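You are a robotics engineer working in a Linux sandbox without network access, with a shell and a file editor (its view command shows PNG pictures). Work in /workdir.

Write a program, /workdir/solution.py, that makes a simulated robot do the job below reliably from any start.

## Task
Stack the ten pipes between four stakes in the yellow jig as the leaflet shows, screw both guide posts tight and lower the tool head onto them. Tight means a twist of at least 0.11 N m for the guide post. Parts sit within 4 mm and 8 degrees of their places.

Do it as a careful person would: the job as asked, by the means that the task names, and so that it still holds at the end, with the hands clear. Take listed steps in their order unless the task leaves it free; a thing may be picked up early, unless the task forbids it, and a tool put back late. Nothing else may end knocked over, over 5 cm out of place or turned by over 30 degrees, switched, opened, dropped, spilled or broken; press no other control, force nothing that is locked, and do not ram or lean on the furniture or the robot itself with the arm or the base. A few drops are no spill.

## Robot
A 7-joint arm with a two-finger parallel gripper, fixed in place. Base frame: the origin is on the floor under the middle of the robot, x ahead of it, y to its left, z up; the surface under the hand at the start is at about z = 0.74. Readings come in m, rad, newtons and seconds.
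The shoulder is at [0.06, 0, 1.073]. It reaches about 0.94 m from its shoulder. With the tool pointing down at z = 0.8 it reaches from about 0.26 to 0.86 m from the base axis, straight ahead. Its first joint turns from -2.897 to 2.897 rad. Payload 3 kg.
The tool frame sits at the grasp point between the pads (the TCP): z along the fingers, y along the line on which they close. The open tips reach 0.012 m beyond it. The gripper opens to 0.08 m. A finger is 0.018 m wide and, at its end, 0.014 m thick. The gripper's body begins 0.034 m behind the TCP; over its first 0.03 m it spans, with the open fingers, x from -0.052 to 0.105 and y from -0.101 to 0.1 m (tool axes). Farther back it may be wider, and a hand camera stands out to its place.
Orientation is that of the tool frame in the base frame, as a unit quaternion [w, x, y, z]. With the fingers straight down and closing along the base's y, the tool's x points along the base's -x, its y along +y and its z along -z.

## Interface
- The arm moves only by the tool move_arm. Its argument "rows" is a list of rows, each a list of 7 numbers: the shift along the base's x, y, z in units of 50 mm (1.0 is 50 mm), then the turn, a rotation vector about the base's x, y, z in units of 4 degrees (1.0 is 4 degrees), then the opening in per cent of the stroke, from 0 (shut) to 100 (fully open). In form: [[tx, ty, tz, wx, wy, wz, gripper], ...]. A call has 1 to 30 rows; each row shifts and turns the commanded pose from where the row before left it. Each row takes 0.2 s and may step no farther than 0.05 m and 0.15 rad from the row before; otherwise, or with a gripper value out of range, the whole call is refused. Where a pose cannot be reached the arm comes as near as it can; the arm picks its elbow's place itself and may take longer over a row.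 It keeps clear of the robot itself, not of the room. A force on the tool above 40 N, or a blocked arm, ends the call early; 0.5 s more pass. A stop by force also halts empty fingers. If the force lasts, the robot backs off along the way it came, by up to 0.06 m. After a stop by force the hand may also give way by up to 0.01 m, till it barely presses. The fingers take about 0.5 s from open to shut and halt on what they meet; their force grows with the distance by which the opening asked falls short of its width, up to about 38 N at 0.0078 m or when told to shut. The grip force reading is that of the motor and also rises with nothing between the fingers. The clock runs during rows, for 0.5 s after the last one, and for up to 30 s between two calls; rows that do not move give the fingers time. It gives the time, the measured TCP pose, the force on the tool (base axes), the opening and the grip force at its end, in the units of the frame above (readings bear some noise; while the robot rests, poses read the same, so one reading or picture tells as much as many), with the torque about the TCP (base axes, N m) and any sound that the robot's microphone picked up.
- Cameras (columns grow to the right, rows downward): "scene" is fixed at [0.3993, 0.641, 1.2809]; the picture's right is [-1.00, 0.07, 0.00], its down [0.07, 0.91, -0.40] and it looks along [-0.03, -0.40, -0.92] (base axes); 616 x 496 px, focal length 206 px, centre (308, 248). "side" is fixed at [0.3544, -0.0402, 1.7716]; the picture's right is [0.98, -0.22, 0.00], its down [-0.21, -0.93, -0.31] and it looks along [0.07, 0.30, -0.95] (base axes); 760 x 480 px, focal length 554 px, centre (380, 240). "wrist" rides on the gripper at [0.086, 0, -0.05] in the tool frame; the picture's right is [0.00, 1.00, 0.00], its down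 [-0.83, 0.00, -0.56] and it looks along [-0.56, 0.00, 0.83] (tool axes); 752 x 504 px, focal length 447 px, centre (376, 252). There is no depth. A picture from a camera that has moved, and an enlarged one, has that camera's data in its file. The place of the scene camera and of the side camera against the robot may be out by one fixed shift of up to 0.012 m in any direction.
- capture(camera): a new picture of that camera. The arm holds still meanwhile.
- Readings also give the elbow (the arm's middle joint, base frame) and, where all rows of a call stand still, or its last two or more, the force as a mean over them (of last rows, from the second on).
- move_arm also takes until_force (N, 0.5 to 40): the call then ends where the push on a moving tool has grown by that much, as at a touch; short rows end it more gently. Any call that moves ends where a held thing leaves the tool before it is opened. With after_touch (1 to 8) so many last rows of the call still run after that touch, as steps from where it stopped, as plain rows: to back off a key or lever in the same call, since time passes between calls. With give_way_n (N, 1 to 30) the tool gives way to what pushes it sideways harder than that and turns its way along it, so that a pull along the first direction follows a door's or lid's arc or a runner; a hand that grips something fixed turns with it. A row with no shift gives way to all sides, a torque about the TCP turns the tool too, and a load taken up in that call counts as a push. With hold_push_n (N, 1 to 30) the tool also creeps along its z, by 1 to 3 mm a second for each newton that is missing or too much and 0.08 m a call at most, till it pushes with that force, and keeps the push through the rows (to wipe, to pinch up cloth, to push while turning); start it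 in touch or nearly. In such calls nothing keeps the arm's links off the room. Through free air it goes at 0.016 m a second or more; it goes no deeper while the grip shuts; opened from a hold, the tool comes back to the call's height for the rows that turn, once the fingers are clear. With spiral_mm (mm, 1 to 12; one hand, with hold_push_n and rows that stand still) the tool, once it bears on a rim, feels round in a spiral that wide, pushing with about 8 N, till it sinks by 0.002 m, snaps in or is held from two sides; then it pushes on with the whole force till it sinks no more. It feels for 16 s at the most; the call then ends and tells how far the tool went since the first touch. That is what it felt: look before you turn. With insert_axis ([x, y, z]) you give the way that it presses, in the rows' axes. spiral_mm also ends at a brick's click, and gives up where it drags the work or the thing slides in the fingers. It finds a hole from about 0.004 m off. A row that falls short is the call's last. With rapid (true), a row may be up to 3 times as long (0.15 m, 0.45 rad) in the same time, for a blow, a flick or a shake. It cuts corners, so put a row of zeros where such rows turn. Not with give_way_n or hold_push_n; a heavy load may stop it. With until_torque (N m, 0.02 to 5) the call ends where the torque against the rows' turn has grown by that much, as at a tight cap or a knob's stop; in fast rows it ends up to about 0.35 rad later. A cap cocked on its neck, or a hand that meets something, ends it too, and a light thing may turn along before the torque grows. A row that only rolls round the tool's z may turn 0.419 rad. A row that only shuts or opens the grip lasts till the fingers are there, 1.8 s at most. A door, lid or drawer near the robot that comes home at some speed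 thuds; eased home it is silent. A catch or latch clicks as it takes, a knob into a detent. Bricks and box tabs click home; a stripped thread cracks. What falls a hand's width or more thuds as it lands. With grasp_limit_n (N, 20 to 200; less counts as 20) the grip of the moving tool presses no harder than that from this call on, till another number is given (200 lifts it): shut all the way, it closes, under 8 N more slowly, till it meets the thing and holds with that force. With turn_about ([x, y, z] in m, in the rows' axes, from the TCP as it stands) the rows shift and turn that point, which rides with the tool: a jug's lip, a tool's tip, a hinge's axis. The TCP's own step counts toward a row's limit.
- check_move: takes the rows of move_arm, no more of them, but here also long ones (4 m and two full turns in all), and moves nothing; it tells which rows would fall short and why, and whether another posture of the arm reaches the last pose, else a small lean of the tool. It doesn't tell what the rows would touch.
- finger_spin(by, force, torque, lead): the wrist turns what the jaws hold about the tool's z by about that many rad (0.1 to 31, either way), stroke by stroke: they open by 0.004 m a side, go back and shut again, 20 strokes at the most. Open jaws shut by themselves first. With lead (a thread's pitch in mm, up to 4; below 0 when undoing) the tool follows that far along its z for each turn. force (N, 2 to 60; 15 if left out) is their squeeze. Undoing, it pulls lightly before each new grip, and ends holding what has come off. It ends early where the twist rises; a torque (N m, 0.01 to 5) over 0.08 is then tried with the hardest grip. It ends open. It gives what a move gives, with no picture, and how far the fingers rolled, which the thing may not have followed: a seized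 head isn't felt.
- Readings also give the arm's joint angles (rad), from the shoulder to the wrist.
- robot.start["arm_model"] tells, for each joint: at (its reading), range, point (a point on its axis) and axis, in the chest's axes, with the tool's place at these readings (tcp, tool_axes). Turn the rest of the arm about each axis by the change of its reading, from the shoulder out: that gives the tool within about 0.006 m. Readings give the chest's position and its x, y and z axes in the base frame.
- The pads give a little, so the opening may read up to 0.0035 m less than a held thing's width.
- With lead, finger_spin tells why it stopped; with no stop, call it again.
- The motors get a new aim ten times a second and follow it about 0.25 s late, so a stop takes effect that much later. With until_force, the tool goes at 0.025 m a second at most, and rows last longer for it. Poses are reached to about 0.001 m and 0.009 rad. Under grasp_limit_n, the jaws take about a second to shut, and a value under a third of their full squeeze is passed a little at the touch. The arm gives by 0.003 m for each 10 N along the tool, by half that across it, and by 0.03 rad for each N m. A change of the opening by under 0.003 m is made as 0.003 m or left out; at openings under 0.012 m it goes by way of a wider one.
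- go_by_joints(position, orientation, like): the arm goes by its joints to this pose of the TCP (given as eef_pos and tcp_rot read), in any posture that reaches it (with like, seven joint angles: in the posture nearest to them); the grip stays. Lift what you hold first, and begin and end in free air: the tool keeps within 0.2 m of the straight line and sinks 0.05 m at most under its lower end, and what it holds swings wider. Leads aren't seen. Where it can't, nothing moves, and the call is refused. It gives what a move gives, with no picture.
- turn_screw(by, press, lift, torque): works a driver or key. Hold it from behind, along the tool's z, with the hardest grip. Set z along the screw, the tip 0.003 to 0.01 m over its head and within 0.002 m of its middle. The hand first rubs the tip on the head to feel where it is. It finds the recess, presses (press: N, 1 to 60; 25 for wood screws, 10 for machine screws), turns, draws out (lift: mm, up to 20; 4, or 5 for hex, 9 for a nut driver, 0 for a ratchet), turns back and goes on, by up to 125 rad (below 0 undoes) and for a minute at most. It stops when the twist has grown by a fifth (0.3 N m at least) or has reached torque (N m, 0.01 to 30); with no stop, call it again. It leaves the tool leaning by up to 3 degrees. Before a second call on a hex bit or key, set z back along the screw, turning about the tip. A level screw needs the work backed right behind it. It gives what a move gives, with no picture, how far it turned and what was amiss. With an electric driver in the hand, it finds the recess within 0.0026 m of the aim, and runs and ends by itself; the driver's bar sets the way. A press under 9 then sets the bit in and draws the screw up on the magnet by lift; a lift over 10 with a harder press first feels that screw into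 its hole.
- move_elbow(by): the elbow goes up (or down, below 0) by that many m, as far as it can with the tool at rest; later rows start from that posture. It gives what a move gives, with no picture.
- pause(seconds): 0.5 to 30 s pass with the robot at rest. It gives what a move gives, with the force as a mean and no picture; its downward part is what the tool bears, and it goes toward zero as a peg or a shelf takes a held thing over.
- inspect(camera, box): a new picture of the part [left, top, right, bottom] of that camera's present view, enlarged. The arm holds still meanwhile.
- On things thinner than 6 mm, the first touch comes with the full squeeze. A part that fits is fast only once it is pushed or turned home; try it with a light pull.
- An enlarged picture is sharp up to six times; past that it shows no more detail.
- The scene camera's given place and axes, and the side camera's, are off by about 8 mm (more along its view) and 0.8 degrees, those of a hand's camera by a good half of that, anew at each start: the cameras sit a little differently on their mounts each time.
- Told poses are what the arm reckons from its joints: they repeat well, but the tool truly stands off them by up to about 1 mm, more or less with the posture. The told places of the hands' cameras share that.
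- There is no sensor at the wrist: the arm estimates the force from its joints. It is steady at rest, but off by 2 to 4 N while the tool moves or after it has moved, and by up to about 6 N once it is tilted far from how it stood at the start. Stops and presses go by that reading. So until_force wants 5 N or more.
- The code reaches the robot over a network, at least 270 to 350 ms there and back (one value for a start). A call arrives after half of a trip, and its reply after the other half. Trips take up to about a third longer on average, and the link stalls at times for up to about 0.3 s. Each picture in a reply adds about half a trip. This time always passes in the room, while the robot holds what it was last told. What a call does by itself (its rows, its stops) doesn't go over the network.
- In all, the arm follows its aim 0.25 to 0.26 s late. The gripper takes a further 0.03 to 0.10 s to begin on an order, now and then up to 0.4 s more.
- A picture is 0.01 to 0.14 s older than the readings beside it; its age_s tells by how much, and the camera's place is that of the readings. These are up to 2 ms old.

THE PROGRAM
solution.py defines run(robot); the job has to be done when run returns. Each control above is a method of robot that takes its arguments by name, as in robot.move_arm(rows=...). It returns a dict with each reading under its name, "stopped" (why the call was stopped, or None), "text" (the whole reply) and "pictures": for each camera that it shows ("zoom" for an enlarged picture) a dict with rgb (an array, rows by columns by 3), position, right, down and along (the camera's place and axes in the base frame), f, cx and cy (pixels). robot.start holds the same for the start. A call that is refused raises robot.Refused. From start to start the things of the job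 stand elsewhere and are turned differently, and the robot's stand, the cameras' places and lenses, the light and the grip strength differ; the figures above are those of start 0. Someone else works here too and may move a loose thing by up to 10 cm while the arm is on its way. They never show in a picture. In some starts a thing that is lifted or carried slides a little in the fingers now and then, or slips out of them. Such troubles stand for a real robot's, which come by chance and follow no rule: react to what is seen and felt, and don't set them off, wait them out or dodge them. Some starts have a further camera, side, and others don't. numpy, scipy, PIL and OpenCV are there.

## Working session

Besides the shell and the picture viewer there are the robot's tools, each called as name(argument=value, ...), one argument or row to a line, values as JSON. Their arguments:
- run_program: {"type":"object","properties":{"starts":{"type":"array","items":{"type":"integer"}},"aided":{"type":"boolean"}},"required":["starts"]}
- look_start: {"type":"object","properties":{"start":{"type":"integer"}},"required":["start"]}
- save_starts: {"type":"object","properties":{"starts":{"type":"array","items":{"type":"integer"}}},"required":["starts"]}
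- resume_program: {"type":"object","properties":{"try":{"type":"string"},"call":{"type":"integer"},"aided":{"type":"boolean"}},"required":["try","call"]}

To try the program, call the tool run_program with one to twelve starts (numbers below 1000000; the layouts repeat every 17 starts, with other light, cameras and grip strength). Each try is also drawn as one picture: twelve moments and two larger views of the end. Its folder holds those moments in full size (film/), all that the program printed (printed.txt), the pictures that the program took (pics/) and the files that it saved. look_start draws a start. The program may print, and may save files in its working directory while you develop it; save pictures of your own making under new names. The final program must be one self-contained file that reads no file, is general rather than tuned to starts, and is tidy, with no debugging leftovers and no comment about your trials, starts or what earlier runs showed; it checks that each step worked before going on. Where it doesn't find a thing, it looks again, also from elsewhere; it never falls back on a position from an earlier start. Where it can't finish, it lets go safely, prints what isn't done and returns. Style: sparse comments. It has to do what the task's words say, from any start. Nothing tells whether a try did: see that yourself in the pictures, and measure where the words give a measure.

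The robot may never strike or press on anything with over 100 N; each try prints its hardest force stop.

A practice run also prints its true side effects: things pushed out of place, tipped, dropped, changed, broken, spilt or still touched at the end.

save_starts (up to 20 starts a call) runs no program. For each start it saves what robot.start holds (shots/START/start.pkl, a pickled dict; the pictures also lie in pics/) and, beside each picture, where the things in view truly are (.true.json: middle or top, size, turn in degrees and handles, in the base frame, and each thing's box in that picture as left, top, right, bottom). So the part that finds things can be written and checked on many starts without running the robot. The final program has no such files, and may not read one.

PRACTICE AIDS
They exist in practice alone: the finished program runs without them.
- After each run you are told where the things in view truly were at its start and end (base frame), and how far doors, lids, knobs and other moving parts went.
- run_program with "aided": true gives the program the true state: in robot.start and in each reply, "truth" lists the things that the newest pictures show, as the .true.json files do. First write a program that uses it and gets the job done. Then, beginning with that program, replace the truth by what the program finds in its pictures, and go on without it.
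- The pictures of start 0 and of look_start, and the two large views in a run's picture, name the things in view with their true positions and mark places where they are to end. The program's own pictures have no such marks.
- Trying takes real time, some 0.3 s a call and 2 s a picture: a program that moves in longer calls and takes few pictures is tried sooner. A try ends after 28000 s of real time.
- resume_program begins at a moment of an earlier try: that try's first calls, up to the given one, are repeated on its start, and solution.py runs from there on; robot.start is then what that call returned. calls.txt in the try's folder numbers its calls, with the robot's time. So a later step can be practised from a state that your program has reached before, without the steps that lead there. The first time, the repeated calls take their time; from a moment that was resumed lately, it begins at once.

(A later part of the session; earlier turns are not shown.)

```bash
cd /workdir && grep -n "DROP\|STACK\|PRINT\|search\|SQUARE\|END" runs/030_start5001/log.txt | cut -c1-330 | tail -40
```

```text
7:  66.4 search pipe 10 of 10 views 10 pic 10 t 3.4 [0.54, 0.54, 0.5, 0.48, 0.45, 0.49, 0.54, 0.57, 0.47, 0.42]
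8:  66.4 search stake 4 of 4 views 10 pic 10 t 2.3 [0.59, 0.53, 0.59, 0.62]
9:  66.4 search tool head 1 of 1 views 10 pic 10 t 1.9 [0.44] [  11. -154.   64.] [-0.0, 0.0, 1.0]
10:  66.4 search guide post 2 of 2 views 10 pic 10 t 2.1 [0.41, 0.4] [400.  45. 141.] [-0.0, -0.0, 1.0] [400. -45. 141.] [-0.0, -0.0, 1.0]
202: 814.4 DROP tool head 0.65 [  3. -29. 275.] tilt 0 yaw 8 span 0.532
204: 817.6 PRINT Looking again: forced.
213: 837.4 search tool head 1 of 1 views 3 pic 66 t 0.7 [0.57] [   9. -116.   63.] [-0.0, 0.0, 1.0]
224: 844.3 STACK [ 0.8  0.8 -0.  -1.3  0.3 -0.1  0.5 -0.2  0.2  0.1] err [['0.5'], ['1.2'], ['0.3'], ['-0.3'], ['-0.7'], ['-0.5'], ['-0.6'], ['-0.5'], ['-0.1'], ['-0.2']] [ -15. -193.  311.] tilt 16 yaw -0 span 0.328
249: 895.8 STACK [ 0.6 -0.3 -0.3 -1.3  0.2 -0.2  0.5 -0.2  0.2  0.2] err [['0.4'], ['0.1'], ['-0.'], ['-0.3'], ['-0.8'], ['-0.5'], ['-0.6'], ['-0.5'], ['-0.1'], ['-0.1']] [ -15. -193.  311.] tilt 16 yaw 0 span 0.328
250: 900.4 PRINT Done: the stack is built, the posts are tight, the head is on.
252: 900.4 END short pipe [ 0.2 -1.2  1. ] -45.0 81
253: 900.4 END short pipe [ 0.4 -0.5  0. ] -45.0 3
254: 900.4 END short pipe [ 0.6 -1.9  0. ] -45.0 18
255: 900.4 END short pipe [ 0.7 -1.2  0. ] -45.0 63
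256: 900.4 END short pipe [ 0.5 -0.5  0.4] -45.0 68
257: 900.4 END short pipe [0.7 0.3 0.4] -45.0 7
258: 900.4 END short pipe [ 0.9 -0.5 -0.2] -45.0 7
259: 900.4 END short pipe [0.3 0.3 0.4] -45.0 48
260: 900.4 END short pipe [ 0.5 -0.5  0.2] -45.0 7
261: 900.4 END short pipe [ 0.  -0.5 -0.2] -45.0 69
262: 900.4 END blue stake [ 0.9 -0.2  0. ] -60.0 0
263: 900.4 END blue stake [ 0.  -0.2  0. ] -45.0 0
264: 900.4 END blue stake [ 0.2 -0.   0. ] -60.0 0
265: 900.4 END blue stake [ 0.8 -0.   0. ] -45.0 0
266: 900.4 END red tool head [ 0.5 -0.5  0. ] -45.0 0
267: 900.4 END guide post [ 0.  -0.5  0. ] 0.0 0
```

run_program(
  starts=[5002,5003,5004,5005,5006,5007,6014,6015,6016,6017,6018,6019],
  aided=true,
)

```text
start 5002: the program ran to its end; ended at 1144 s after 440 calls; force stops 0; side effects: none; picture: runs/031_start5002/film.png
truly, at the start (base frame, m): short pipe middle [0.239, 0.45, 0.771], turned 45.0 degrees; short pipe middle [0.61, 0.079, 0.771], turned 45.0 degrees; short pipe middle [0.282, 0.497, 0.771], turned 45.0 degrees; short pipe middle [0.651, 0.128, 0.771], turned 45.0 degrees; short pipe middle [0.324, 0.546, 0.771], turned 45.0 degrees; short pipe middle [0.697, 0.173, 0.771], turned 45.0 degrees; short pipe middle [0.372, 0.588, 0.771], turned 45.0 degrees; short pipe middle [0.74, 0.22, 0.771], turned 45.0 degrees; short pipe middle [0.415, 0.636, 0.771], turned 45.0 degrees; short pipe middle [0.792, 0.259, 0.771], turned 45.0 degrees; blue stake middle [0.171, 0.582, 0.783], turned -45.0 degrees; blue stake middle [0.21, 0.62, 0.783], turned -45.0 degrees; blue stake middle [0.249, 0.659, 0.783], turned -45.0 degrees; blue stake middle [0.288, 0.698, 0.783], turned -45.0 degrees; red tool head middle [0.386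, 0.279, 0.783], turned -45.0 degrees; guide post middle [0.764, 0.042, 0.854], turned -45.0 degrees
truly, at the end (base frame, m): short pipe middle [0.526, 0.343, 0.79], turned -45.0 degrees; short pipe middle [0.554, 0.316, 0.79], turned -45.0 degrees; short pipe middle [0.472, 0.398, 0.791], turned -45.0 degrees; short pipe middle [0.498, 0.37, 0.79], turned -45.0 degrees; short pipe middle [0.512, 0.356, 0.818], turned -45.0 degrees; short pipe middle [0.54, 0.33, 0.818], turned -45.0 degrees; short pipe middle [0.485, 0.384, 0.818], turned -45.0 degrees; short pipe middle [0.526, 0.343, 0.845], turned -45.0 degrees; short pipe middle [0.513, 0.356, 0.873], turned -45.0 degrees; short pipe middle [0.499, 0.37, 0.845], turned -45.0 degrees; blue stake middle [0.603, 0.331, 0.789], turned -60.0 degrees; blue stake middle [0.486, 0.448, 0.789], turned -45.0 degrees; blue stake middle [0.54, 0.267, 0.789], turned -60.0 degrees; blue stake middle [0.422, 0.384, 0.789], turned -75.0 degrees; red tool head middle [0.512, 0.357, 0.94], turned -45.0 degrees; guide post middle [0.425, 0.445, 0.862], turned 2.0 degrees
['LOST guide post at [159.  13. 289.]', ": the guide post doesn't go into its place.", ": something is in the hand's way.", 'DROP tool head 0.31', 'Done: the stack is built, the posts are tight, the', '10 pipe 1.3 4 stake 1.3 1 head 1.0 1 post 0.7'] [1.6 0.8 1.5]

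start 5003: the program ran to its end; ended at 929 s after 361 calls; force stops 0; side effects: none; picture: runs/031_start5003/film.png
truly, at the start (base frame, m): short pipe middle [0.239, 0.52, 0.771], turned 45.0 degrees; short pipe middle [0.61, 0.15, 0.771], turned 45.0 degrees; short pipe middle [0.282, 0.568, 0.771], turned 45.0 degrees; short pipe middle [0.651, 0.199, 0.771], turned 45.0 degrees; short pipe middle [0.324, 0.616, 0.771], turned 45.0 degrees; short pipe middle [0.697, 0.243, 0.771], turned 45.0 degrees; short pipe middle [0.372, 0.659, 0.771], turned 45.0 degrees; short pipe middle [0.74, 0.291, 0.771], turned 45.0 degrees; short pipe middle [0.415, 0.707, 0.771], turned 45.0 degrees; short pipe middle [0.792, 0.329, 0.771], turned 45.0 degrees; blue stake middle [0.172, 0.652, 0.783], turned -45.0 degrees; blue stake middle [0.211, 0.691, 0.783], turned -45.0 degrees; blue stake middle [0.249, 0.73, 0.783], turned -45.0 degrees; blue stake middle [0.288, 0.769, 0.783], turned -45.0 degrees; red tool head middle [0.412, 0.288, 0.783], turned -23.0 degrees; guide post middle [0.764, 0.113, 0.854], turned -45.0 degrees
truly, at the end (base frame, m): short pipe middle [0.553, 0.386, 0.79], turned -45.0 degrees; short pipe middle [0.526, 0.414, 0.79], turned -45.0 degrees; short pipe middle [0.499, 0.442, 0.79], turned -45.0 degrees; short pipe middle [0.472, 0.469, 0.79], turned -45.0 degrees; short pipe middle [0.54, 0.4, 0.818], turned -45.0 degrees; short pipe middle [0.513, 0.428, 0.818], turned -45.0 degrees; short pipe middle [0.486, 0.456, 0.818], turned -45.0 degrees; short pipe middle [0.526, 0.414, 0.845], turned -45.0 degrees; short pipe middle [0.499, 0.442, 0.845], turned -45.0 degrees; short pipe middle [0.512, 0.427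, 0.872], turned 135.0 degrees; blue stake middle [0.603, 0.401, 0.789], turned -71.0 degrees; blue stake middle [0.486, 0.519, 0.789], turned -59.0 degrees; blue stake middle [0.54, 0.337, 0.789], turned -60.0 degrees; blue stake middle [0.422, 0.455, 0.789], turned -45.0 degrees; red tool head middle [0.512, 0.427, 0.939], turned -45.0 degrees; guide post middle [0.425, 0.515, 0.862], turned 1.0 degrees
['DROP tool head 0.61', 'Done: the stack is built, the posts are tight, the', '10 pipe 1.4 4 stake 0.8 1 head 1.5 1 post 0.5'] [1.2 0.7 0.8]

start 5004: the program ran to its end; ended at 959 s after 365 calls; force stops 0; side effects: none; picture: runs/031_start5004/film.png
truly, at the start (base frame, m): short pipe middle [0.204, 0.485, 0.771], turned 45.0 degrees; short pipe middle [0.574, 0.114, 0.771], turned 45.0 degrees; short pipe middle [0.247, 0.532, 0.771], turned 45.0 degrees; short pipe middle [0.616, 0.163, 0.771], turned 45.0 degrees; short pipe middle [0.289, 0.581, 0.771], turned 45.0 degrees; short pipe middle [0.662, 0.208, 0.771], turned 45.0 degrees; short pipe middle [0.337, 0.624, 0.771], turned 45.0 degrees; short pipe middle [0.705, 0.255, 0.771], turned 45.0 degrees; short pipe middle [0.379, 0.671, 0.771], turned 45.0 degrees; short pipe middle [0.757, 0.294, 0.771], turned 45.0 degrees; blue stake middle [0.136, 0.617, 0.783], turned -45.0 degrees; blue stake middle [0.175, 0.656, 0.783], turned -45.0 degrees; blue stake middle [0.214, 0.695, 0.783], turned -45.0 degrees; blue stake middle [0.253, 0.734, 0.783], turned -45.0 degrees; red tool head middle [0.395, 0.3, 0.783], turned -48.0 degrees; guide post middle [0.728, 0.078, 0.854], turned -45.0 degrees
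truly, at the end (base frame, m): short pipe middle [0.518, 0.351, 0.79], turned -45.0 degrees; short pipe middle [0.492, 0.379, 0.79], turned -45.0 degrees; short pipe middle [0.464, 0.406, 0.79], turned -45.0 degrees; short pipe middle [0.437, 0.434, 0.79], turned -45.0 degrees; short pipe middle [0.506, 0.365, 0.818], turned -45.0 degrees; short pipe middle [0.477, 0.392, 0.818], turned -45.0 degrees; short pipe middle [0.45, 0.42, 0.818], turned -45.0 degrees; short pipe middle [0.491, 0.379, 0.845], turned -45.0 degrees; short pipe middle [0.464, 0.406, 0.845], turned -45.0 degrees; short pipe middle [0.477, 0.392, 0.872], turned 135.0 degrees; blue stake middle [0.568, 0.366, 0.789], turned -59.0 degrees; blue stake middle [0.451, 0.483, 0.789], turned -45.0 degrees; blue stake middle [0.504, 0.302, 0.789], turned -60.0 degrees; blue stake middle [0.387, 0.419, 0.789], turned -76.0 degrees; red tool head middle [0.477, 0.392, 0.94], turned -45.0 degrees; guide post middle [0.39, 0.48, 0.862], turned 15.0 degrees
['DROP tool head 0.32', 'Done: the stack is built, the posts are tight, the', '10 pipe 1.7 4 stake 0.9 1 head 0.7 1 post 0.8'] [1.7 0.9 1. ]

start 5005: the program ran to its end; ended at 932 s after 362 calls; force stops 0; side effects: none; picture: runs/031_start5005/film.png
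truly, at the start (base frame, m): short pipe middle [0.239, 0.52, 0.771], turned 45.0 degrees; short pipe middle [0.61, 0.15, 0.771], turned 45.0 degrees; short pipe middle [0.282, 0.568, 0.771], turned 45.0 degrees; short pipe middle [0.651, 0.199, 0.771], turned 45.0 degrees; short pipe middle [0.324, 0.616, 0.771], turned 45.0 degrees; short pipe middle [0.697, 0.243, 0.771], turned 45.0 degrees; short pipe middle [0.372, 0.659, 0.771], turned 45.0 degrees; short pipe middle [0.74, 0.291, 0.771], turned 45.0 degrees; short pipe middle [0.415, 0.707, 0.771], turned 45.0 degrees; short pipe middle [0.792, 0.33, 0.771], turned 45.0 degrees; blue stake middle [0.171, 0.652, 0.783], turned -45.0 degrees; blue stake middle [0.21, 0.691, 0.783], turned -45.0 degrees; blue stake middle [0.249, 0.73, 0.783], turned -45.0 degrees; blue stake middle [0.288, 0.769, 0.783], turned -45.0 degrees; red tool head middle [0.428, 0.324, 0.783], turned -41.0 degrees; guide post middle [0.764, 0.113, 0.854], turned -45.0 degrees
truly, at the end (base frame, m): short pipe middle [0.553, 0.386, 0.79], turned -45.0 degrees; short pipe middle [0.526, 0.414, 0.79], turned -45.0 degrees; short pipe middle [0.5, 0.442, 0.791], turned -45.0 degrees; short pipe middle [0.472, 0.469, 0.79], turned -45.0 degrees; short pipe middle [0.541, 0.401, 0.818], turned -45.0 degrees; short pipe middle [0.514, 0.429, 0.818], turned -45.0 degrees; short pipe middle [0.486, 0.456, 0.818], turned -45.0 degrees; short pipe middle [0.527, 0.414, 0.845], turned -45.0 degrees; short pipe middle [0.5, 0.442, 0.845], turned -45.0 degrees; short pipe middle [0.513, 0.428, 0.873], turned -45.0 degrees; blue stake middle [0.603, 0.401, 0.789], turned -59.0 degrees; blue stake middle [0.486, 0.518, 0.789], turned -45.0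 degrees; blue stake middle [0.54, 0.337, 0.789], turned -60.0 degrees; blue stake middle [0.422, 0.455, 0.789], turned -15.0 degrees; red tool head middle [0.513, 0.428, 0.94], turned -45.0 degrees; guide post middle [0.425, 0.515, 0.862], turned 0.0 degrees
['DROP tool head 0.50', 'Done: the stack is built, the posts are tight, the', '10 pipe 1.7 4 stake 0.7 1 head 0.3 1 post 0.5'] [1.6 0.8 0.8]

start 5006: the program ran to its end; ended at 940 s after 364 calls; force stops 1, the hardest at 40 N; side effects: none; picture: runs/031_start5006/film.png
truly, at the start (base frame, m): short pipe middle [0.168, 0.52, 0.771], turned 45.0 degrees; short pipe middle [0.539, 0.15, 0.771], turned 45.0 degrees; short pipe middle [0.212, 0.568, 0.771], turned 45.0 degrees; short pipe middle [0.58, 0.199, 0.771], turned 45.0 degrees; short pipe middle [0.254, 0.616, 0.771], turned 45.0 degrees; short pipe middle [0.626, 0.243, 0.771], turned 45.0 degrees; short pipe middle [0.301, 0.659, 0.771], turned 45.0 degrees; short pipe middle [0.669, 0.291, 0.771], turned 45.0 degrees; short pipe middle [0.344, 0.707, 0.771], turned 45.0 degrees; short pipe middle [0.721, 0.329, 0.771], turned 45.0 degrees; blue stake middle [0.101, 0.652, 0.783], turned -45.0 degrees; blue stake middle [0.14, 0.691, 0.783], turned -45.0 degrees; blue stake middle [0.179, 0.73, 0.783], turned -45.0 degrees; blue stake middle [0.218, 0.769, 0.783], turned -45.0 degrees; red tool head middle [0.326, 0.331, 0.783], turned -50.0 degrees; guide post middle [0.693, 0.113, 0.854], turned -45.0 degrees
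truly, at the end (base frame, m): short pipe middle [0.483, 0.386, 0.791], turned -45.0 degrees; short pipe middle [0.455, 0.413, 0.79], turned -45.0 degrees; short pipe middle [0.429, 0.442, 0.791], turned -45.0 degrees; short pipe middle [0.401, 0.469, 0.79], turned -45.0 degrees; short pipe middle [0.47, 0.401, 0.818], turned -45.0 degrees; short pipe middle [0.443, 0.428, 0.818], turned -45.0 degrees; short pipe middle [0.414, 0.455, 0.818], turned -45.0 degrees; short pipe middle [0.456, 0.414, 0.845], turned -45.0 degrees; short pipe middle [0.429, 0.442, 0.845], turned -45.0 degrees; short pipe middle [0.442, 0.428, 0.872], turned -45.0 degrees; blue stake middle [0.532, 0.401, 0.789], turned -43.0 degrees; blue stake middle [0.415, 0.518, 0.789], turned -31.0 degrees; blue stake middle [0.469, 0.337, 0.789], turned -45.0 degrees; blue stake middle [0.352, 0.455, 0.789], turned -29.0 degrees; red tool head middle [0.442, 0.427, 0.939], turned -45.0 degrees; guide post middle [0.354, 0.515, 0.862], turned 1.0 degrees
['DROP tool head 0.37', 'Done: the stack is built, the posts are tight, the', '10 pipe 1.4 4 stake 0.7 1 head 1.2 1 post 0.5'] [1.1 0.7 0.8]

start 5007: the program ran to its end; ended at 691 s after 277 calls; force stops 0; side effects: none; picture: runs/031_start5007/film.png
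truly, at the start (base frame, m): short pipe middle [0.274, 0.485, 0.771], turned 45.0 degrees; short pipe middle [0.645, 0.114, 0.771], turned 45.0 degrees; short pipe middle [0.318, 0.532, 0.771], turned 45.0 degrees; short pipe middle [0.687, 0.163, 0.771], turned 45.0 degrees; short pipe middle [0.36, 0.581, 0.771], turned 45.0 degrees; short pipe middle [0.732, 0.208, 0.771], turned 45.0 degrees; short pipe middle [0.407, 0.624, 0.771], turned 45.0 degrees; short pipe middle [0.775, 0.255, 0.771], turned 45.0 degrees; short pipe middle [0.45, 0.671, 0.771], turned 45.0 degrees; short pipe middle [0.827, 0.294, 0.771], turned 45.0 degrees; blue stake middle [0.207, 0.617, 0.783], turned -45.0 degrees; blue stake middle [0.246, 0.656, 0.783], turned -45.0 degrees; blue stake middle [0.285, 0.695, 0.783], turned -45.0 degrees; blue stake middle [0.324, 0.734, 0.783], turned -45.0 degrees; red tool head middle [0.468, 0.297, 0.783], turned 148.0 degrees; guide post middle [0.799, 0.078, 0.854], turned -45.0 degrees
truly, at the end (base frame, m): short pipe middle [0.589, 0.351, 0.79], turned -45.0 degrees; short pipe middle [0.562, 0.379, 0.79], turned -45.0 degrees; short pipe middle [0.534, 0.406, 0.79], turned -45.0 degrees; short pipe middle [0.506, 0.433, 0.79], turned -45.0 degrees; short pipe middle [0.575, 0.365, 0.818], turned -45.0 degrees; short pipe middle [0.548, 0.392, 0.818], turned -45.0 degrees; short pipe middle [0.521, 0.42, 0.818], turned -45.0 degrees; short pipe middle [0.562, 0.379, 0.845], turned -45.0 degrees; short pipe middle [0.534, 0.406, 0.845], turned -45.0 degrees; short pipe middle [0.547, 0.392, 0.873], turned -45.0 degrees; blue stake middle [0.639, 0.366, 0.789], turned -60.0 degrees; blue stake middle [0.663, 0.607, 0.746], turned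 -148.0 degrees; blue stake middle [0.521, 0.483, 0.789], turned -45.0 degrees; blue stake middle [0.575, 0.302, 0.789], turned -87.0 degrees; red tool head middle [0.468, 0.297, 0.783], turned 148.0 degrees; guide post middle [0.799, 0.078, 0.854], turned -45.0 degrees
['LOST stake at [-92.  45. 171.]', 'Stopping: no stake can be brought to its place.', 'Not done: place stake (1), place tool head (1), pl', '10 pipe 1.2 4 stake 193.2 1 head 200.5 1 post 279.8'] [0.9 0.9 1.1]

start 6014: the program ran to its end; ended at 909 s after 363 calls; force stops 0; side effects: none; picture: runs/031_start6014/film.png
truly, at the start (base frame, m): short pipe middle [0.204, 0.556, 0.771], turned 45.0 degrees; short pipe middle [0.574, 0.185, 0.771], turned 45.0 degrees; short pipe middle [0.247, 0.603, 0.771], turned 45.0 degrees; short pipe middle [0.616, 0.234, 0.771], turned 45.0 degrees; short pipe middle [0.289, 0.652, 0.771], turned 45.0 degrees; short pipe middle [0.662, 0.279, 0.771], turned 45.0 degrees; short pipe middle [0.337, 0.694, 0.771], turned 45.0 degrees; short pipe middle [0.705, 0.326, 0.771], turned 45.0 degrees; short pipe middle [0.38, 0.742, 0.771], turned 45.0 degrees; short pipe middle [0.757, 0.365, 0.771], turned 45.0 degrees; blue stake middle [0.136, 0.688, 0.783], turned -45.0 degrees; blue stake middle [0.175, 0.727, 0.783], turned -45.0 degrees; blue stake middle [0.214, 0.765, 0.783], turned -45.0 degrees; blue stake middle [0.253, 0.804, 0.783], turned -45.0 degrees; red tool head middle [0.384, 0.321, 0.783], turned -47.0 degrees; guide post middle [0.728, 0.148, 0.854], turned -45.0 degrees
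truly, at the end (base frame, m): short pipe middle [0.519, 0.422, 0.79], turned -45.0 degrees; short pipe middle [0.491, 0.449, 0.791], turned -45.0 degrees; short pipe middle [0.465, 0.478, 0.79], turned -45.0 degrees; short pipe middle [0.436, 0.504, 0.79], turned -45.0 degrees; short pipe middle [0.505, 0.436, 0.818], turned -45.0 degrees; short pipe middle [0.478, 0.464, 0.818], turned -45.0 degrees; short pipe middle [0.451, 0.491, 0.818], turned -45.0 degrees; short pipe middle [0.491, 0.449, 0.845], turned -45.0 degrees; short pipe middle [0.464, 0.478, 0.845], turned -45.0 degrees; short pipe middle [0.477, 0.463, 0.872], turned -45.0 degrees; blue stake middle [0.568, 0.436, 0.789], turned -43.0 degrees; blue stake middle [0.45, 0.554, 0.789], turned -30.0 degrees; blue stake middle [0.504, 0.372, 0.789], turned -59.0 degrees; blue stake middle [0.387, 0.49, 0.789], turned -15.0 degrees; red tool head middle [0.477, 0.462, 0.94], turned -45.0 degrees; guide post middle [0.39, 0.551, 0.862], turned 10.0 degrees
['DROP guide post 0.11', 'Done: the stack is built, the posts are tight, the', '10 pipe 2.4 4 stake 0.8 1 head 0.7 1 post 1.0'] [1.6 0.7 0.5]

start 6015: the program ran to its end; ended at 939 s after 364 calls; force stops 0; side effects: none; picture: runs/031_start6015/film.png
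truly, at the start (base frame, m): short pipe middle [0.274, 0.485, 0.771], turned 45.0 degrees; short pipe middle [0.645, 0.114, 0.771], turned 45.0 degrees; short pipe middle [0.318, 0.532, 0.771], turned 45.0 degrees; short pipe middle [0.687, 0.163, 0.771], turned 45.0 degrees; short pipe middle [0.36, 0.581, 0.771], turned 45.0 degrees; short pipe middle [0.732, 0.208, 0.771], turned 45.0 degrees; short pipe middle [0.407, 0.624, 0.771], turned 45.0 degrees; short pipe middle [0.775, 0.255, 0.771], turned 45.0 degrees; short pipe middle [0.45, 0.671, 0.771], turned 45.0 degrees; short pipe middle [0.827, 0.294, 0.771], turned 45.0 degrees; blue stake middle [0.207, 0.617, 0.783], turned -45.0 degrees; blue stake middle [0.246, 0.656, 0.783], turned -45.0 degrees; blue stake middle [0.285, 0.695, 0.783], turned -45.0 degrees; blue stake middle [0.324, 0.734, 0.783], turned -45.0 degrees; red tool head middle [0.46, 0.273, 0.783], turned -51.0 degrees; guide post middle [0.799, 0.078, 0.854], turned -45.0 degrees
truly, at the end (base frame, m): short pipe middle [0.562, 0.379, 0.791], turned -45.0 degrees; short pipe middle [0.589, 0.351, 0.791], turned -45.0 degrees; short pipe middle [0.508, 0.434, 0.79], turned -45.0 degrees; short pipe middle [0.534, 0.406, 0.791], turned -45.0 degrees; short pipe middle [0.548, 0.392, 0.818], turned -45.0 degrees; short pipe middle [0.576, 0.365, 0.818], turned -45.0 degrees; short pipe middle [0.562, 0.379, 0.845], turned -45.0 degrees; short pipe middle [0.521, 0.42, 0.818], turned -45.0 degrees; short pipe middle [0.549, 0.392, 0.873], turned -45.0 degrees; short pipe middle [0.534, 0.406, 0.845], turned -45.0 degrees; blue stake middle [0.639, 0.365, 0.789], turned -60.0 degrees; blue stake middle [0.521, 0.483, 0.789],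 turned -45.0 degrees; blue stake middle [0.575, 0.302, 0.789], turned -60.0 degrees; blue stake middle [0.458, 0.419, 0.789], turned -48.0 degrees; red tool head middle [0.548, 0.393, 0.939], turned -45.0 degrees; guide post middle [0.46, 0.48, 0.862], turned 0.0 degrees
['DROP guide post 0.05', 'Done: the stack is built, the posts are tight, the', '10 pipe 1.2 4 stake 0.9 1 head 1.1 1 post 0.5'] [1.4 0.6 0.6]

start 6016: the program ran to its end; ended at 916 s after 364 calls; force stops 0; side effects: none; picture: runs/031_start6016/film.png
truly, at the start (base frame, m): short pipe middle [0.168, 0.52, 0.771], turned 45.0 degrees; short pipe middle [0.539, 0.15, 0.771], turned 45.0 degrees; short pipe middle [0.212, 0.568, 0.771], turned 45.0 degrees; short pipe middle [0.58, 0.199, 0.771], turned 45.0 degrees; short pipe middle [0.254, 0.616, 0.771], turned 45.0 degrees; short pipe middle [0.626, 0.243, 0.771], turned 45.0 degrees; short pipe middle [0.301, 0.659, 0.771], turned 45.0 degrees; short pipe middle [0.669, 0.291, 0.771], turned 45.0 degrees; short pipe middle [0.344, 0.707, 0.771], turned 45.0 degrees; short pipe middle [0.721, 0.329, 0.771], turned 45.0 degrees; blue stake middle [0.101, 0.652, 0.783], turned -45.0 degrees; blue stake middle [0.14, 0.691, 0.783], turned -45.0 degrees; blue stake middle [0.179, 0.73, 0.783], turned -45.0 degrees; blue stake middle [0.218, 0.769, 0.783], turned -45.0 degrees; red tool head middle [0.354, 0.284, 0.783], turned -48.0 degrees; guide post middle [0.693, 0.113, 0.854], turned -45.0 degrees
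truly, at the end (base frame, m): short pipe middle [0.456, 0.414, 0.79], turned -45.0 degrees; short pipe middle [0.484, 0.387, 0.79], turned -45.0 degrees; short pipe middle [0.4, 0.468, 0.79], turned -45.0 degrees; short pipe middle [0.428, 0.441, 0.79], turned -45.0 degrees; short pipe middle [0.441, 0.427, 0.818], turned -45.0 degrees; short pipe middle [0.47, 0.4, 0.818], turned -45.0 degrees; short pipe middle [0.455, 0.413, 0.845], turned -45.0 degrees; short pipe middle [0.414, 0.455, 0.818], turned -45.0 degrees; short pipe middle [0.442, 0.427, 0.872], turned -45.0 degrees; short pipe middle [0.428, 0.441, 0.845], turned -45.0 degrees; blue stake middle [0.533, 0.401, 0.789], turned -45.0 degrees; blue stake middle [0.415, 0.518, 0.789], turned -30.0 degrees; blue stake middle [0.469, 0.337, 0.789], turned -45.0 degrees; blue stake middle [0.352, 0.455, 0.789], turned -45.0 degrees; red tool head middle [0.442, 0.428, 0.94], turned -45.0 degrees; guide post middle [0.354, 0.515, 0.862], turned 5.0 degrees
['DROP guide post 0.27', 'Done: the stack is built, the posts are tight, the', '10 pipe 1.2 4 stake 0.7 1 head 0.3 1 post 0.5'] [1.7 0.9 0.5]

start 6017: the program ran to its end; ended at 956 s after 367 calls; force stops 0; side effects: none; picture: runs/031_start6017/film.png
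truly, at the start (base frame, m): short pipe middle [0.204, 0.485, 0.771], turned 45.0 degrees; short pipe middle [0.574, 0.114, 0.771], turned 45.0 degrees; short pipe middle [0.247, 0.532, 0.771], turned 45.0 degrees; short pipe middle [0.616, 0.163, 0.771], turned 45.0 degrees; short pipe middle [0.289, 0.581, 0.771], turned 45.0 degrees; short pipe middle [0.662, 0.208, 0.771], turned 45.0 degrees; short pipe middle [0.337, 0.624, 0.771], turned 45.0 degrees; short pipe middle [0.705, 0.256, 0.771], turned 45.0 degrees; short pipe middle [0.379, 0.671, 0.771], turned 45.0 degrees; short pipe middle [0.757, 0.294, 0.771], turned 45.0 degrees; blue stake middle [0.136, 0.617, 0.783], turned -45.0 degrees; blue stake middle [0.175, 0.656, 0.783], turned -45.0 degrees; blue stake middle [0.214, 0.695, 0.783], turned -45.0 degrees; blue stake middle [0.253, 0.734, 0.783], turned -45.0 degrees; red tool head middle [0.404, 0.312, 0.783], turned 144.0 degrees; guide post middle [0.728, 0.078, 0.854], turned -45.0 degrees
truly, at the end (base frame, m): short pipe middle [0.518, 0.351, 0.79], turned -45.0 degrees; short pipe middle [0.491, 0.378, 0.79], turned -45.0 degrees; short pipe middle [0.464, 0.407, 0.79], turned -45.0 degrees; short pipe middle [0.436, 0.433, 0.79], turned -45.0 degrees; short pipe middle [0.504, 0.364, 0.818], turned -45.0 degrees; short pipe middle [0.477, 0.392, 0.818], turned -45.0 degrees; short pipe middle [0.45, 0.42, 0.818], turned -45.0 degrees; short pipe middle [0.49, 0.378, 0.845], turned -45.0 degrees; short pipe middle [0.463, 0.406, 0.845], turned -45.0 degrees; short pipe middle [0.477, 0.392, 0.872], turned -45.0 degrees; blue stake middle [0.568, 0.366, 0.789], turned -62.0 degrees; blue stake middle [0.45, 0.483, 0.789], turned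 -45.0 degrees; blue stake middle [0.504, 0.302, 0.789], turned -90.0 degrees; blue stake middle [0.387, 0.419, 0.789], turned -76.0 degrees; red tool head middle [0.477, 0.393, 0.94], turned 135.0 degrees; guide post middle [0.39, 0.48, 0.862], turned 15.0 degrees
['DROP guide post 0.56', 'Done: the stack is built, the posts are tight, the', '10 pipe 1.4 4 stake 0.8 1 head 0.3 1 post 0.8'] [2.8 2.3 1.7]

start 6018: the program ran to its end; ended at 971 s after 364 calls; force stops 0; side effects: none; picture: runs/031_start6018/film.png
truly, at the start (base frame, m): short pipe middle [0.204, 0.414, 0.771], turned 45.0 degrees; short pipe middle [0.574, 0.044, 0.771], turned 45.0 degrees; short pipe middle [0.247, 0.462, 0.771], turned 45.0 degrees; short pipe middle [0.616, 0.093, 0.771], turned 45.0 degrees; short pipe middle [0.289, 0.51, 0.771], turned 45.0 degrees; short pipe middle [0.662, 0.137, 0.771], turned 45.0 degrees; short pipe middle [0.337, 0.553, 0.771], turned 45.0 degrees; short pipe middle [0.705, 0.185, 0.771], turned 45.0 degrees; short pipe middle [0.379, 0.601, 0.771], turned 45.0 degrees; short pipe middle [0.757, 0.223, 0.771], turned 45.0 degrees; blue stake middle [0.136, 0.546, 0.783], turned -45.0 degrees; blue stake middle [0.175, 0.585, 0.783], turned -45.0 degrees; blue stake middle [0.214, 0.624, 0.783], turned -45.0 degrees; blue stake middle [0.253, 0.663, 0.783], turned -45.0 degrees; red tool head middle [0.371, 0.219, 0.783], turned -44.0 degrees; guide post middle [0.728, 0.007, 0.854], turned -45.0 degrees
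truly, at the end (base frame, m): short pipe middle [0.49, 0.307, 0.79], turned -45.0 degrees; short pipe middle [0.519, 0.281, 0.79], turned -45.0 degrees; short pipe middle [0.436, 0.362, 0.79], turned -45.0 degrees; short pipe middle [0.464, 0.336, 0.791], turned -45.0 degrees; short pipe middle [0.477, 0.321, 0.818], turned -45.0 degrees; short pipe middle [0.505, 0.294, 0.818], turned -45.0 degrees; short pipe middle [0.491, 0.307, 0.845], turned -45.0 degrees; short pipe middle [0.449, 0.349, 0.818], turned -45.0 degrees; short pipe middle [0.477, 0.321, 0.872], turned -45.0 degrees; short pipe middle [0.463, 0.335, 0.845], turned -45.0 degrees; blue stake middle [0.568, 0.295, 0.789], turned -60.0 degrees; blue stake middle [0.451, 0.412, 0.789], turned -45.0 degrees; blue stake middle [0.504, 0.231, 0.789], turned -60.0 degrees; blue stake middle [0.387, 0.349, 0.789], turned -75.0 degrees; red tool head middle [0.477, 0.321, 0.94], turned -45.0 degrees; guide post middle [0.39, 0.409, 0.862], turned 0.0 degrees
['DROP guide post 0.12', 'Done: the stack is built, the posts are tight, the', '10 pipe 1.4 4 stake 0.9 1 head 0.7 1 post 0.8'] [1.9 1.  0.6]

start 6019: the program ran to its end; ended at 1038 s after 388 calls; force stops 0; side effects: none; picture: runs/031_start6019/film.png
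truly, at the start (base frame, m): short pipe middle [0.274, 0.485, 0.771], turned 45.0 degrees; short pipe middle [0.645, 0.114, 0.771], turned 45.0 degrees; short pipe middle [0.318, 0.532, 0.771], turned 45.0 degrees; short pipe middle [0.686, 0.163, 0.771], turned 45.0 degrees; short pipe middle [0.36, 0.581, 0.771], turned 45.0 degrees; short pipe middle [0.732, 0.208, 0.771], turned 45.0 degrees; short pipe middle [0.407, 0.624, 0.771], turned 45.0 degrees; short pipe middle [0.775, 0.256, 0.771], turned 45.0 degrees; short pipe middle [0.45, 0.671, 0.771], turned 45.0 degrees; short pipe middle [0.827, 0.294, 0.771], turned 45.0 degrees; blue stake middle [0.207, 0.617, 0.783], turned -45.0 degrees; blue stake middle [0.246, 0.656, 0.783], turned -45.0 degrees; blue stake middle [0.285, 0.695, 0.783], turned -45.0 degrees; blue stake middle [0.324, 0.734, 0.783], turned -45.0 degrees; red tool head middle [0.455, 0.294, 0.783], turned -49.0 degrees; guide post middle [0.799, 0.078, 0.854], turned -45.0 degrees
truly, at the end (base frame, m): short pipe middle [0.59, 0.352, 0.791], turned -45.0 degrees; short pipe middle [0.561, 0.378, 0.79], turned -45.0 degrees; short pipe middle [0.507, 0.433, 0.79], turned -45.0 degrees; short pipe middle [0.535, 0.407, 0.791], turned -45.0 degrees; short pipe middle [0.575, 0.365, 0.818], turned -45.0 degrees; short pipe middle [0.549, 0.393, 0.818], turned -45.0 degrees; short pipe middle [0.52, 0.42, 0.818], turned -45.0 degrees; short pipe middle [0.562, 0.379, 0.845], turned -45.0 degrees; short pipe middle [0.534, 0.406, 0.845], turned -45.0 degrees; short pipe middle [0.548, 0.392, 0.872], turned -45.0 degrees; blue stake middle [0.638, 0.365, 0.789], turned -59.0 degrees; blue stake middle [0.521, 0.483, 0.789], turned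 -45.0 degrees; blue stake middle [0.575, 0.302, 0.789], turned -63.0 degrees; blue stake middle [0.458, 0.419, 0.789], turned -28.0 degrees; red tool head middle [0.548, 0.392, 0.94], turned -45.0 degrees; guide post middle [0.46, 0.48, 0.862], turned -114.0 degrees
['DROP guide post 0.55', 'Done: the stack is built, the posts are tight, the', '10 pipe 1.4 4 stake 0.9 1 head 0.7 1 post 0.5'] [2.4 1.2 0.7]
```

```bash
cd /workdir && grep -n "DROP\|STACK\|PRINT\|search\|SQUARE\|LEAF\|left the\|PLAN stake" runs/031_start5007/log.txt | cut -c1-250 | head -40; ls runs/031_start5007/film
```

```text
5:  63.9 LEAF [ 57. 237.   0.]
6:  63.9 search pipe 10 of 10 views 10 pic 10 t 4.9 [0.56, 0.51, 0.47, 0.0, 0.44, 0.42, 0.46, 0.47, 0.5, 0.54, 0.56]
7:  63.9 search stake 4 of 4 views 10 pic 10 t 2.5 [0.59, 0.59, 0.61, 0.57]
8:  63.9 search tool head 1 of 1 views 10 pic 10 t 2.6 [0.46] [  11. -123.   64.] [-0.0, 0.02, 1.0]
9:  63.9 search guide post 2 of 2 views 10 pic 10 t 2.3 [0.4, 0.38] [400.  46. 142.] [-0.0, 0.0, 1.0] [400. -44. 142.] [-0.0, 0.0, 1.0]
10:  63.9 PLAN stake 1 0 t 0.1 [-399.  -85.   56.] tilt 0 yaw 13 span 0.550 -> [83. 45. 62.] tilt 0 yaw 43 span 0.599 g [ 0.   0.  12.5]
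21: 117.2 PLAN stake 1 0 t 0.1 [-399.  -30.   55.] tilt 0 yaw 16 span 0.597 -> [-83.  45.  62.] tilt 0 yaw 44 span 0.583 g [ 0.   0.  12.5]
26: 137.0    move_arm {} z 0.9111 F [-0.5, -1.3, -0.9] Tz 0.15 w 0.0 stopped in row 17: the held thing left the tool ['heard: thud']
27: 137.0 PRINT Looking again: stopped in row 17: the held thing left the tool; the commanded pose is now the measured one.
35: 157.0 search stake 1 of 1 views 3 pic 17 t 0.7 [0.62] [-69. 232.   6.] [0.98, -0.19, -0.0]
36: 157.0 STACK [] err [] [-182.   17.  409.] tilt 2 yaw -83 span 0.630
37: 157.0 PLAN stake 1 0 t 0.0 none
38: 157.0 PLAN stake 1 52 t 2.0 none
39: 157.0 PLAN stake 1 15052 t 2.6 none
40: 157.0 PLAN stake 1 0 t 0.1 [-399.   25.   55.] tilt 0 yaw 18 span 0.646 -> [-83.  45.  62.] tilt 0 yaw 44 span 0.583 g [ 0.   0.  12.5]
50: 200.9 PLAN stake 1 0 t 0.0 none
51: 200.9 PLAN stake 1 53 t 2.2 none
52: 200.9 PLAN stake 1 14053 t 4.6 none
53: 200.9 PLAN stake 1 0 t 0.1 [-399.   80.   55.] tilt 6 yaw 35 span 0.678 -> [ 83. -45.  62.] tilt 6 yaw 30 span 0.495 g [ 0.   0.  12.5]
64: 250.3 PLAN stake 1 0 t 0.0 none
65: 250.3 PLAN stake 1 54 t 2.1 none
66: 250.3 PLAN stake 1 13054 t 5.2 none
78: 292.2 PLAN stake 1 0 t 0.0 none
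79: 292.2 PLAN stake 1 55 t 1.9 none
80: 292.2 PLAN stake 1 12055 t 2.6 none
92: 331.3 PLAN stake 1 0 t 0.0 none
93: 331.3 PLAN stake 1 57 t 1.5 none
94: 331.3 PLAN stake 1 11057 t 1.9 none
106: 369.4 PLAN stake 1 0 t 0.0 none
107: 369.4 PLAN stake 1 59 t 1.6 none
108: 369.4 PLAN stake 1 10059 t 1.8 none
120: 409.3 PLAN stake 1 0 t 0.0 none
121: 409.3 PLAN stake 1 61 t 1.7 none
122: 409.3 PLAN stake 1 9061 t 1.8 none
134: 447.6 PLAN stake 1 0 t 0.0 none
135: 447.6 PLAN stake 1 62 t 1.7 none
136: 447.6 PLAN stake 1 8062 t 1.8 none
148: 487.2 PLAN stake 1 0 t 0.0 none
149: 487.2 PLAN stake 1 63 t 1.7 none
150: 487.2 PLAN stake 1 7063 t 1.8 none
00_0s.png
01_29s.png
02_53s.png
03_96s.png
04_126s.png
05_166s.png
06_216s.png
07_275s.png
08_344s.png
09_480s.png
10_602s.png
11_691s.png
```

View /workdir/runs/031_start5007/film.png

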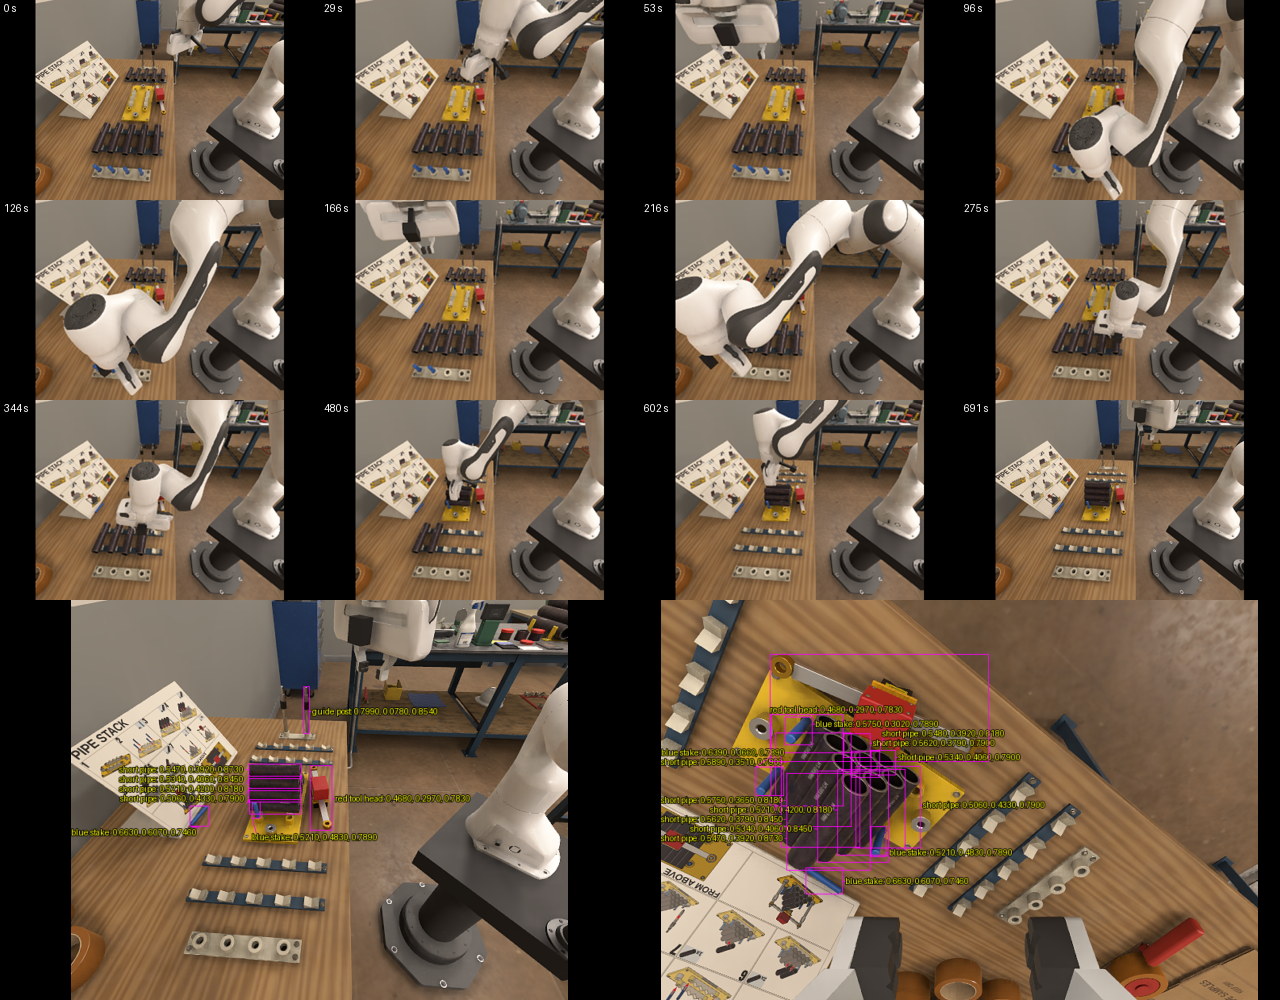

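```bash
cd /workdir && cat t_case2.py t_cover.py; timeout 280 python t_case2.py 9 stake 1 -69 232 6 .98 -.19 0 2>&1 | tail -22 | cut -c1-150
```

```text
"""t_case2.py layout kind seated u v z dx dy dz : why can't this part be had?"""
import sys
from mock import *
kind={'stake':STAKE,'post':POST,'pipe':PIPE}[sys.argv[2]]; n,k=int(sys.argv[1]),int(sys.argv[3]); u,v,z,dx,dy,dz=map(float,sys.argv[4:10])
job=make(n); job.quiet=True; b=job.bench
for s in b.seats[:k]:
    p=sorted([p for p in b.parts if p.kind is s.kind and p not in b.seated()],key=lambda p:origin(p.pose)@axis(b.frame,1))[0]; p.pose=s.rest; b.match()
job.tight={s for s in b.seats if s.kind is POST and s.part}
part=sorted([p for p in b.loose() if p.kind is kind],key=lambda p:origin(p.pose)@axis(b.frame,1))[0]
part.pose=b.frame@pose((u/1e3,v/1e3,z/1e3),swing(Z,np.array([dx,dy,dz]))); b.laid_out.remove(part)
src=b.source(part); print('source',src and src.pull)
if src:
    st=b.stop(part,src,False); nm=lambda t:t.kind.name if t.kind else [k for k,v in globals().items() if v is t.shape][0]
    for g,gr in enumerate(st.grasps):
        st.settle(g)
        if np.isfinite(st.costs[g].min()): print('ok',g,gr.width,(origin(gr.pose)*1e3).round(),desc(st.best(g)[1]),'%.1f'%st.costs[g].min())
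    st=b.stop(part,src,False); rows=[]
    near=[t for t in st.things if np.linalg.norm(origin(t.pose)-origin(part.pose))<.5]
    for g,gr in enumerate(st.grasps):
        pts,room=hand_points(gr.opening)
        for t in np.flatnonzero(np.isfinite(st.costs[g]))[:60]: rows.append((gaps(placed(st.tools[g,t],pts),near,room,.005).min(),g,t))
    for d,g,t in sorted(rows,reverse=True)[:6]:
        gr=st.grasps[g]; pts,room=hand_points(gr.opening); tool=st.tools[g,t]; P=placed(st.spot.around(tool),pts)
        w=min(near,key=lambda o:(o.distance(P,.01)-room).min()); e=w.distance(P,.01)-room
        print('    %.1f'%(d*1e3),gr.width,(origin(gr.pose)*1e3).round(),desc(tool),nm(w),'%.1f'%(e.min()*1e3),(pts[e.min(0).argmin()]*1e3).round(),'cost %.1f'%st.crowding(gr,tool))
job.quiet=False; t=time.time()
for _ in range(8):
    if part in b.seated() or not job.fill([s for s in b.seats if s.kind is kind and not s.part][0]): break
    b.match()
print(part in b.seated(),time.time()-t)
"""t_cover.py kind seed n : planner coverage for dropped parts"""
import sys
from mock import *
kind={'stake':STAKE,'post':POST,'pipe':PIPE}[sys.argv[1]]
def drop(b,part,rng,zone):
    things=b.things(part); low=[t for t in things if t.kind is not PIPE or t in b.seated()]
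    while True:
        x,y=rng.uniform(*zone[0]),rng.uniform(*zone[1]); yaw=rng.uniform(0,2*np.pi)
        def rest(x,y):
            best=None
            for tilt in (0,2,-2,4,-4,7,-7,10,-10,14,-14,20,-20):
                T=b.frame@pose((x,y,0),yaw*Z)@pose(turn=(90+tilt)*DEG*Y); sk=placed(T,kind.skin)
                zs=np.arange(.005,.05,.0005); P=sk+zs[:,None,None]*Z
                d=np.min([P[...,2]-TABLE]+[t.distance(P,.001) for t in low if t.reaches_into(P.min((0,1)),P.max((0,1)))],0).min(1)
                ok=np.flatnonzero(d>-2e-4)
                if len(ok) and (best is None or zs[ok[0]]<best[0]): best=zs[ok[0]],shifted(T,zs[ok[0]]*Z)
            return best
        r=rest(x,y)
        if r is None or r[0]>kind.girth/2+.016 or gaps(placed(r[1],kind.skin),things).min()<-.001: continue
        T=r[1]
        if rng.uniform()<.7:
            side=unit(np.cross(Z,axis(T)))*rng.choice((1,-1))
            for d in np.arange(0,rng.uniform(0,.15),.001):
                if gaps(placed(shifted(T,.001*side),kind.skin),things).min()<-4e-4: break
                T=shifted(T,.001*side)
        return T
for i in (map(int,sys.argv[2].strip(",").split(",")) if "," in sys.argv[2] else range(int(sys.argv[2]),int(sys.argv[2])+int(sys.argv[3]))):
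    rng=np.random.default_rng(i); n=int(rng.integers(17)); job=make(n); job.quiet=True; b=job.bench
    class Stop_(Exception): pass
    seats=[s for s in b.seats if s.kind is kind]; k=int(rng.integers(len(seats)))
    while True:
        b.match()
        if all(s.part for s in b.seats[:b.seats.index(seats[k])]): break
        if kind is POST:
            s=[s for s in b.seats if not s.part][0]; p=[p for p in b.loose() if p.kind is s.kind][0]; p.pose=s.rest
            h=[p for p in b.parts if p.kind is HEAD][0]
            if b.in_the_way(h): h.pose=b.frame@pose((0,-.15,.065),np.pi/2*Z)
        else: job.step()
    job.tight={s for s in b.seats if s.kind is POST and s.part}
    part=sorted([p for p in b.loose() if p.kind is kind],key=lambda p:origin(p.pose)@axis(b.frame,1))[0]
    part.pose=drop(b,part,rng,{STAKE:((-.47,.1),(-.11,.12)),POST:((-.2,.45),(-.1,.12)),PIPE:((-.3,.3),(-.13,.13))}[kind])
    Fi=np.linalg.inv(b.frame); d='%s %s'%((placed(Fi,origin(part.pose))*1e3).round(),(rotated(Fi,axis(part.pose))*100).round())
    b.laid_out.remove(part); job.hops=[]; job.quiet="," not in sys.argv[2]; t=time.time(); res='ok'; P0=part.pose
    try:
        for _ in range(12):
            b.match()
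            if part in b.seated(): break
            s=[s for s in seats if not s.part][0]
            if not job.fill(s): res='FAIL'; break
        else: res='LOOP'
    except (Trouble,Upset) as e: res=str(e)
    print(i,'L',n,k,d,res,''.join(h[0][1].upper() if h[1] else h[0][1] for h in job.hops),'%.0fs'%(time.time()-t),flush=True)
    if res=='FAIL' and ',' in sys.argv[2]:
        mov=[o for o in b.loose() if o is not part]; st=b.stop(part,b.source(part),False,mov); rows=[]
        nm=lambda t:t.kind.name if t.kind else [k for k,v in globals().items() if v is t.shape][0]
        near=[t for t in st.things if np.linalg.norm(origin(t.pose)-origin(part.pose))<.5]
        for g,gr in enumerate(st.grasps):
            pts,room=hand_points(gr.opening)
            for t in np.flatnonzero(np.isfinite(st.costs[g]))[:60]:
                P=placed(st.tools[g,t],pts); d=gaps(P,near,room,.005).min()
                rows.append((d,g,t))
        rows.sort(reverse=True)
        for d,g,t in rows[:3]:
            gr=st.grasps[g]; pts,room=hand_points(gr.opening); tool=st.tools[g,t]; P=placed(st.spot.around(tool),pts)
            w=min(near,key=lambda o:(o.distance(P,.01)-room).min())
            print('    %.1f'%(d*1e3),gr.width,(origin(gr.pose)*1e3).round(),desc(tool),nm(w),'%.1f'%((w.distance(P,.01)-room).min()*1e3),'cost %.1f'%st.crowding(gr,tool),'arm %.0f'%(gaps(forearm_points(tool),st.things,.06,.1).min()*1e3),[nm(o) for o in st.spot.blockers(gr,tool,mov)])
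source [0. 0. 0.]
    -9.9 0.075 [-10.   4.   0.] tilt 60 yaw  169 span 0.692 CLUTTER -9.9 [  9. -54.  12.] cost inf
    -11.4 0.075 [-9.  4.  0.] tilt 60 yaw  169 span 0.693 CLUTTER -11.4 [  9. -54.  12.] cost inf
    -11.4 0.075 [-10.   7.   0.] tilt 60 yaw  169 span 0.692 CLUTTER -11.4 [  9. -54.  12.] cost inf
    -12.9 0.075 [-9.  7.  0.] tilt 60 yaw  169 span 0.694 CLUTTER -12.9 [  9. -54.  12.] cost inf
    -12.9 0.075 [-10.   0.   0.] tilt 30 yaw  -11 span 0.696 CLUTTER -12.9 [-52.  18. -50.] cost inf
    -14.4 0.075 [-7.  7.  0.] tilt 60 yaw  169 span 0.695 CLUTTER -14.4 [  9. -54.  12.] cost inf
stake [-400.   28.   43.] tilt  0 yaw   18 span 0.646 -> [-83.  45.  49.] tilt  0 yaw   44 span 0.583 g [ 0.  0. 12.] rows 82 zmax 1.10 t6.6
stake [-400.   83.   43.] tilt  6 yaw   35 span 0.679 -> [ 83. -45.  49.] tilt  6 yaw   30 span 0.496 g [ 0.  0. 12.] rows 77 zmax 0.93 t7.7
False 21.843215465545654
```

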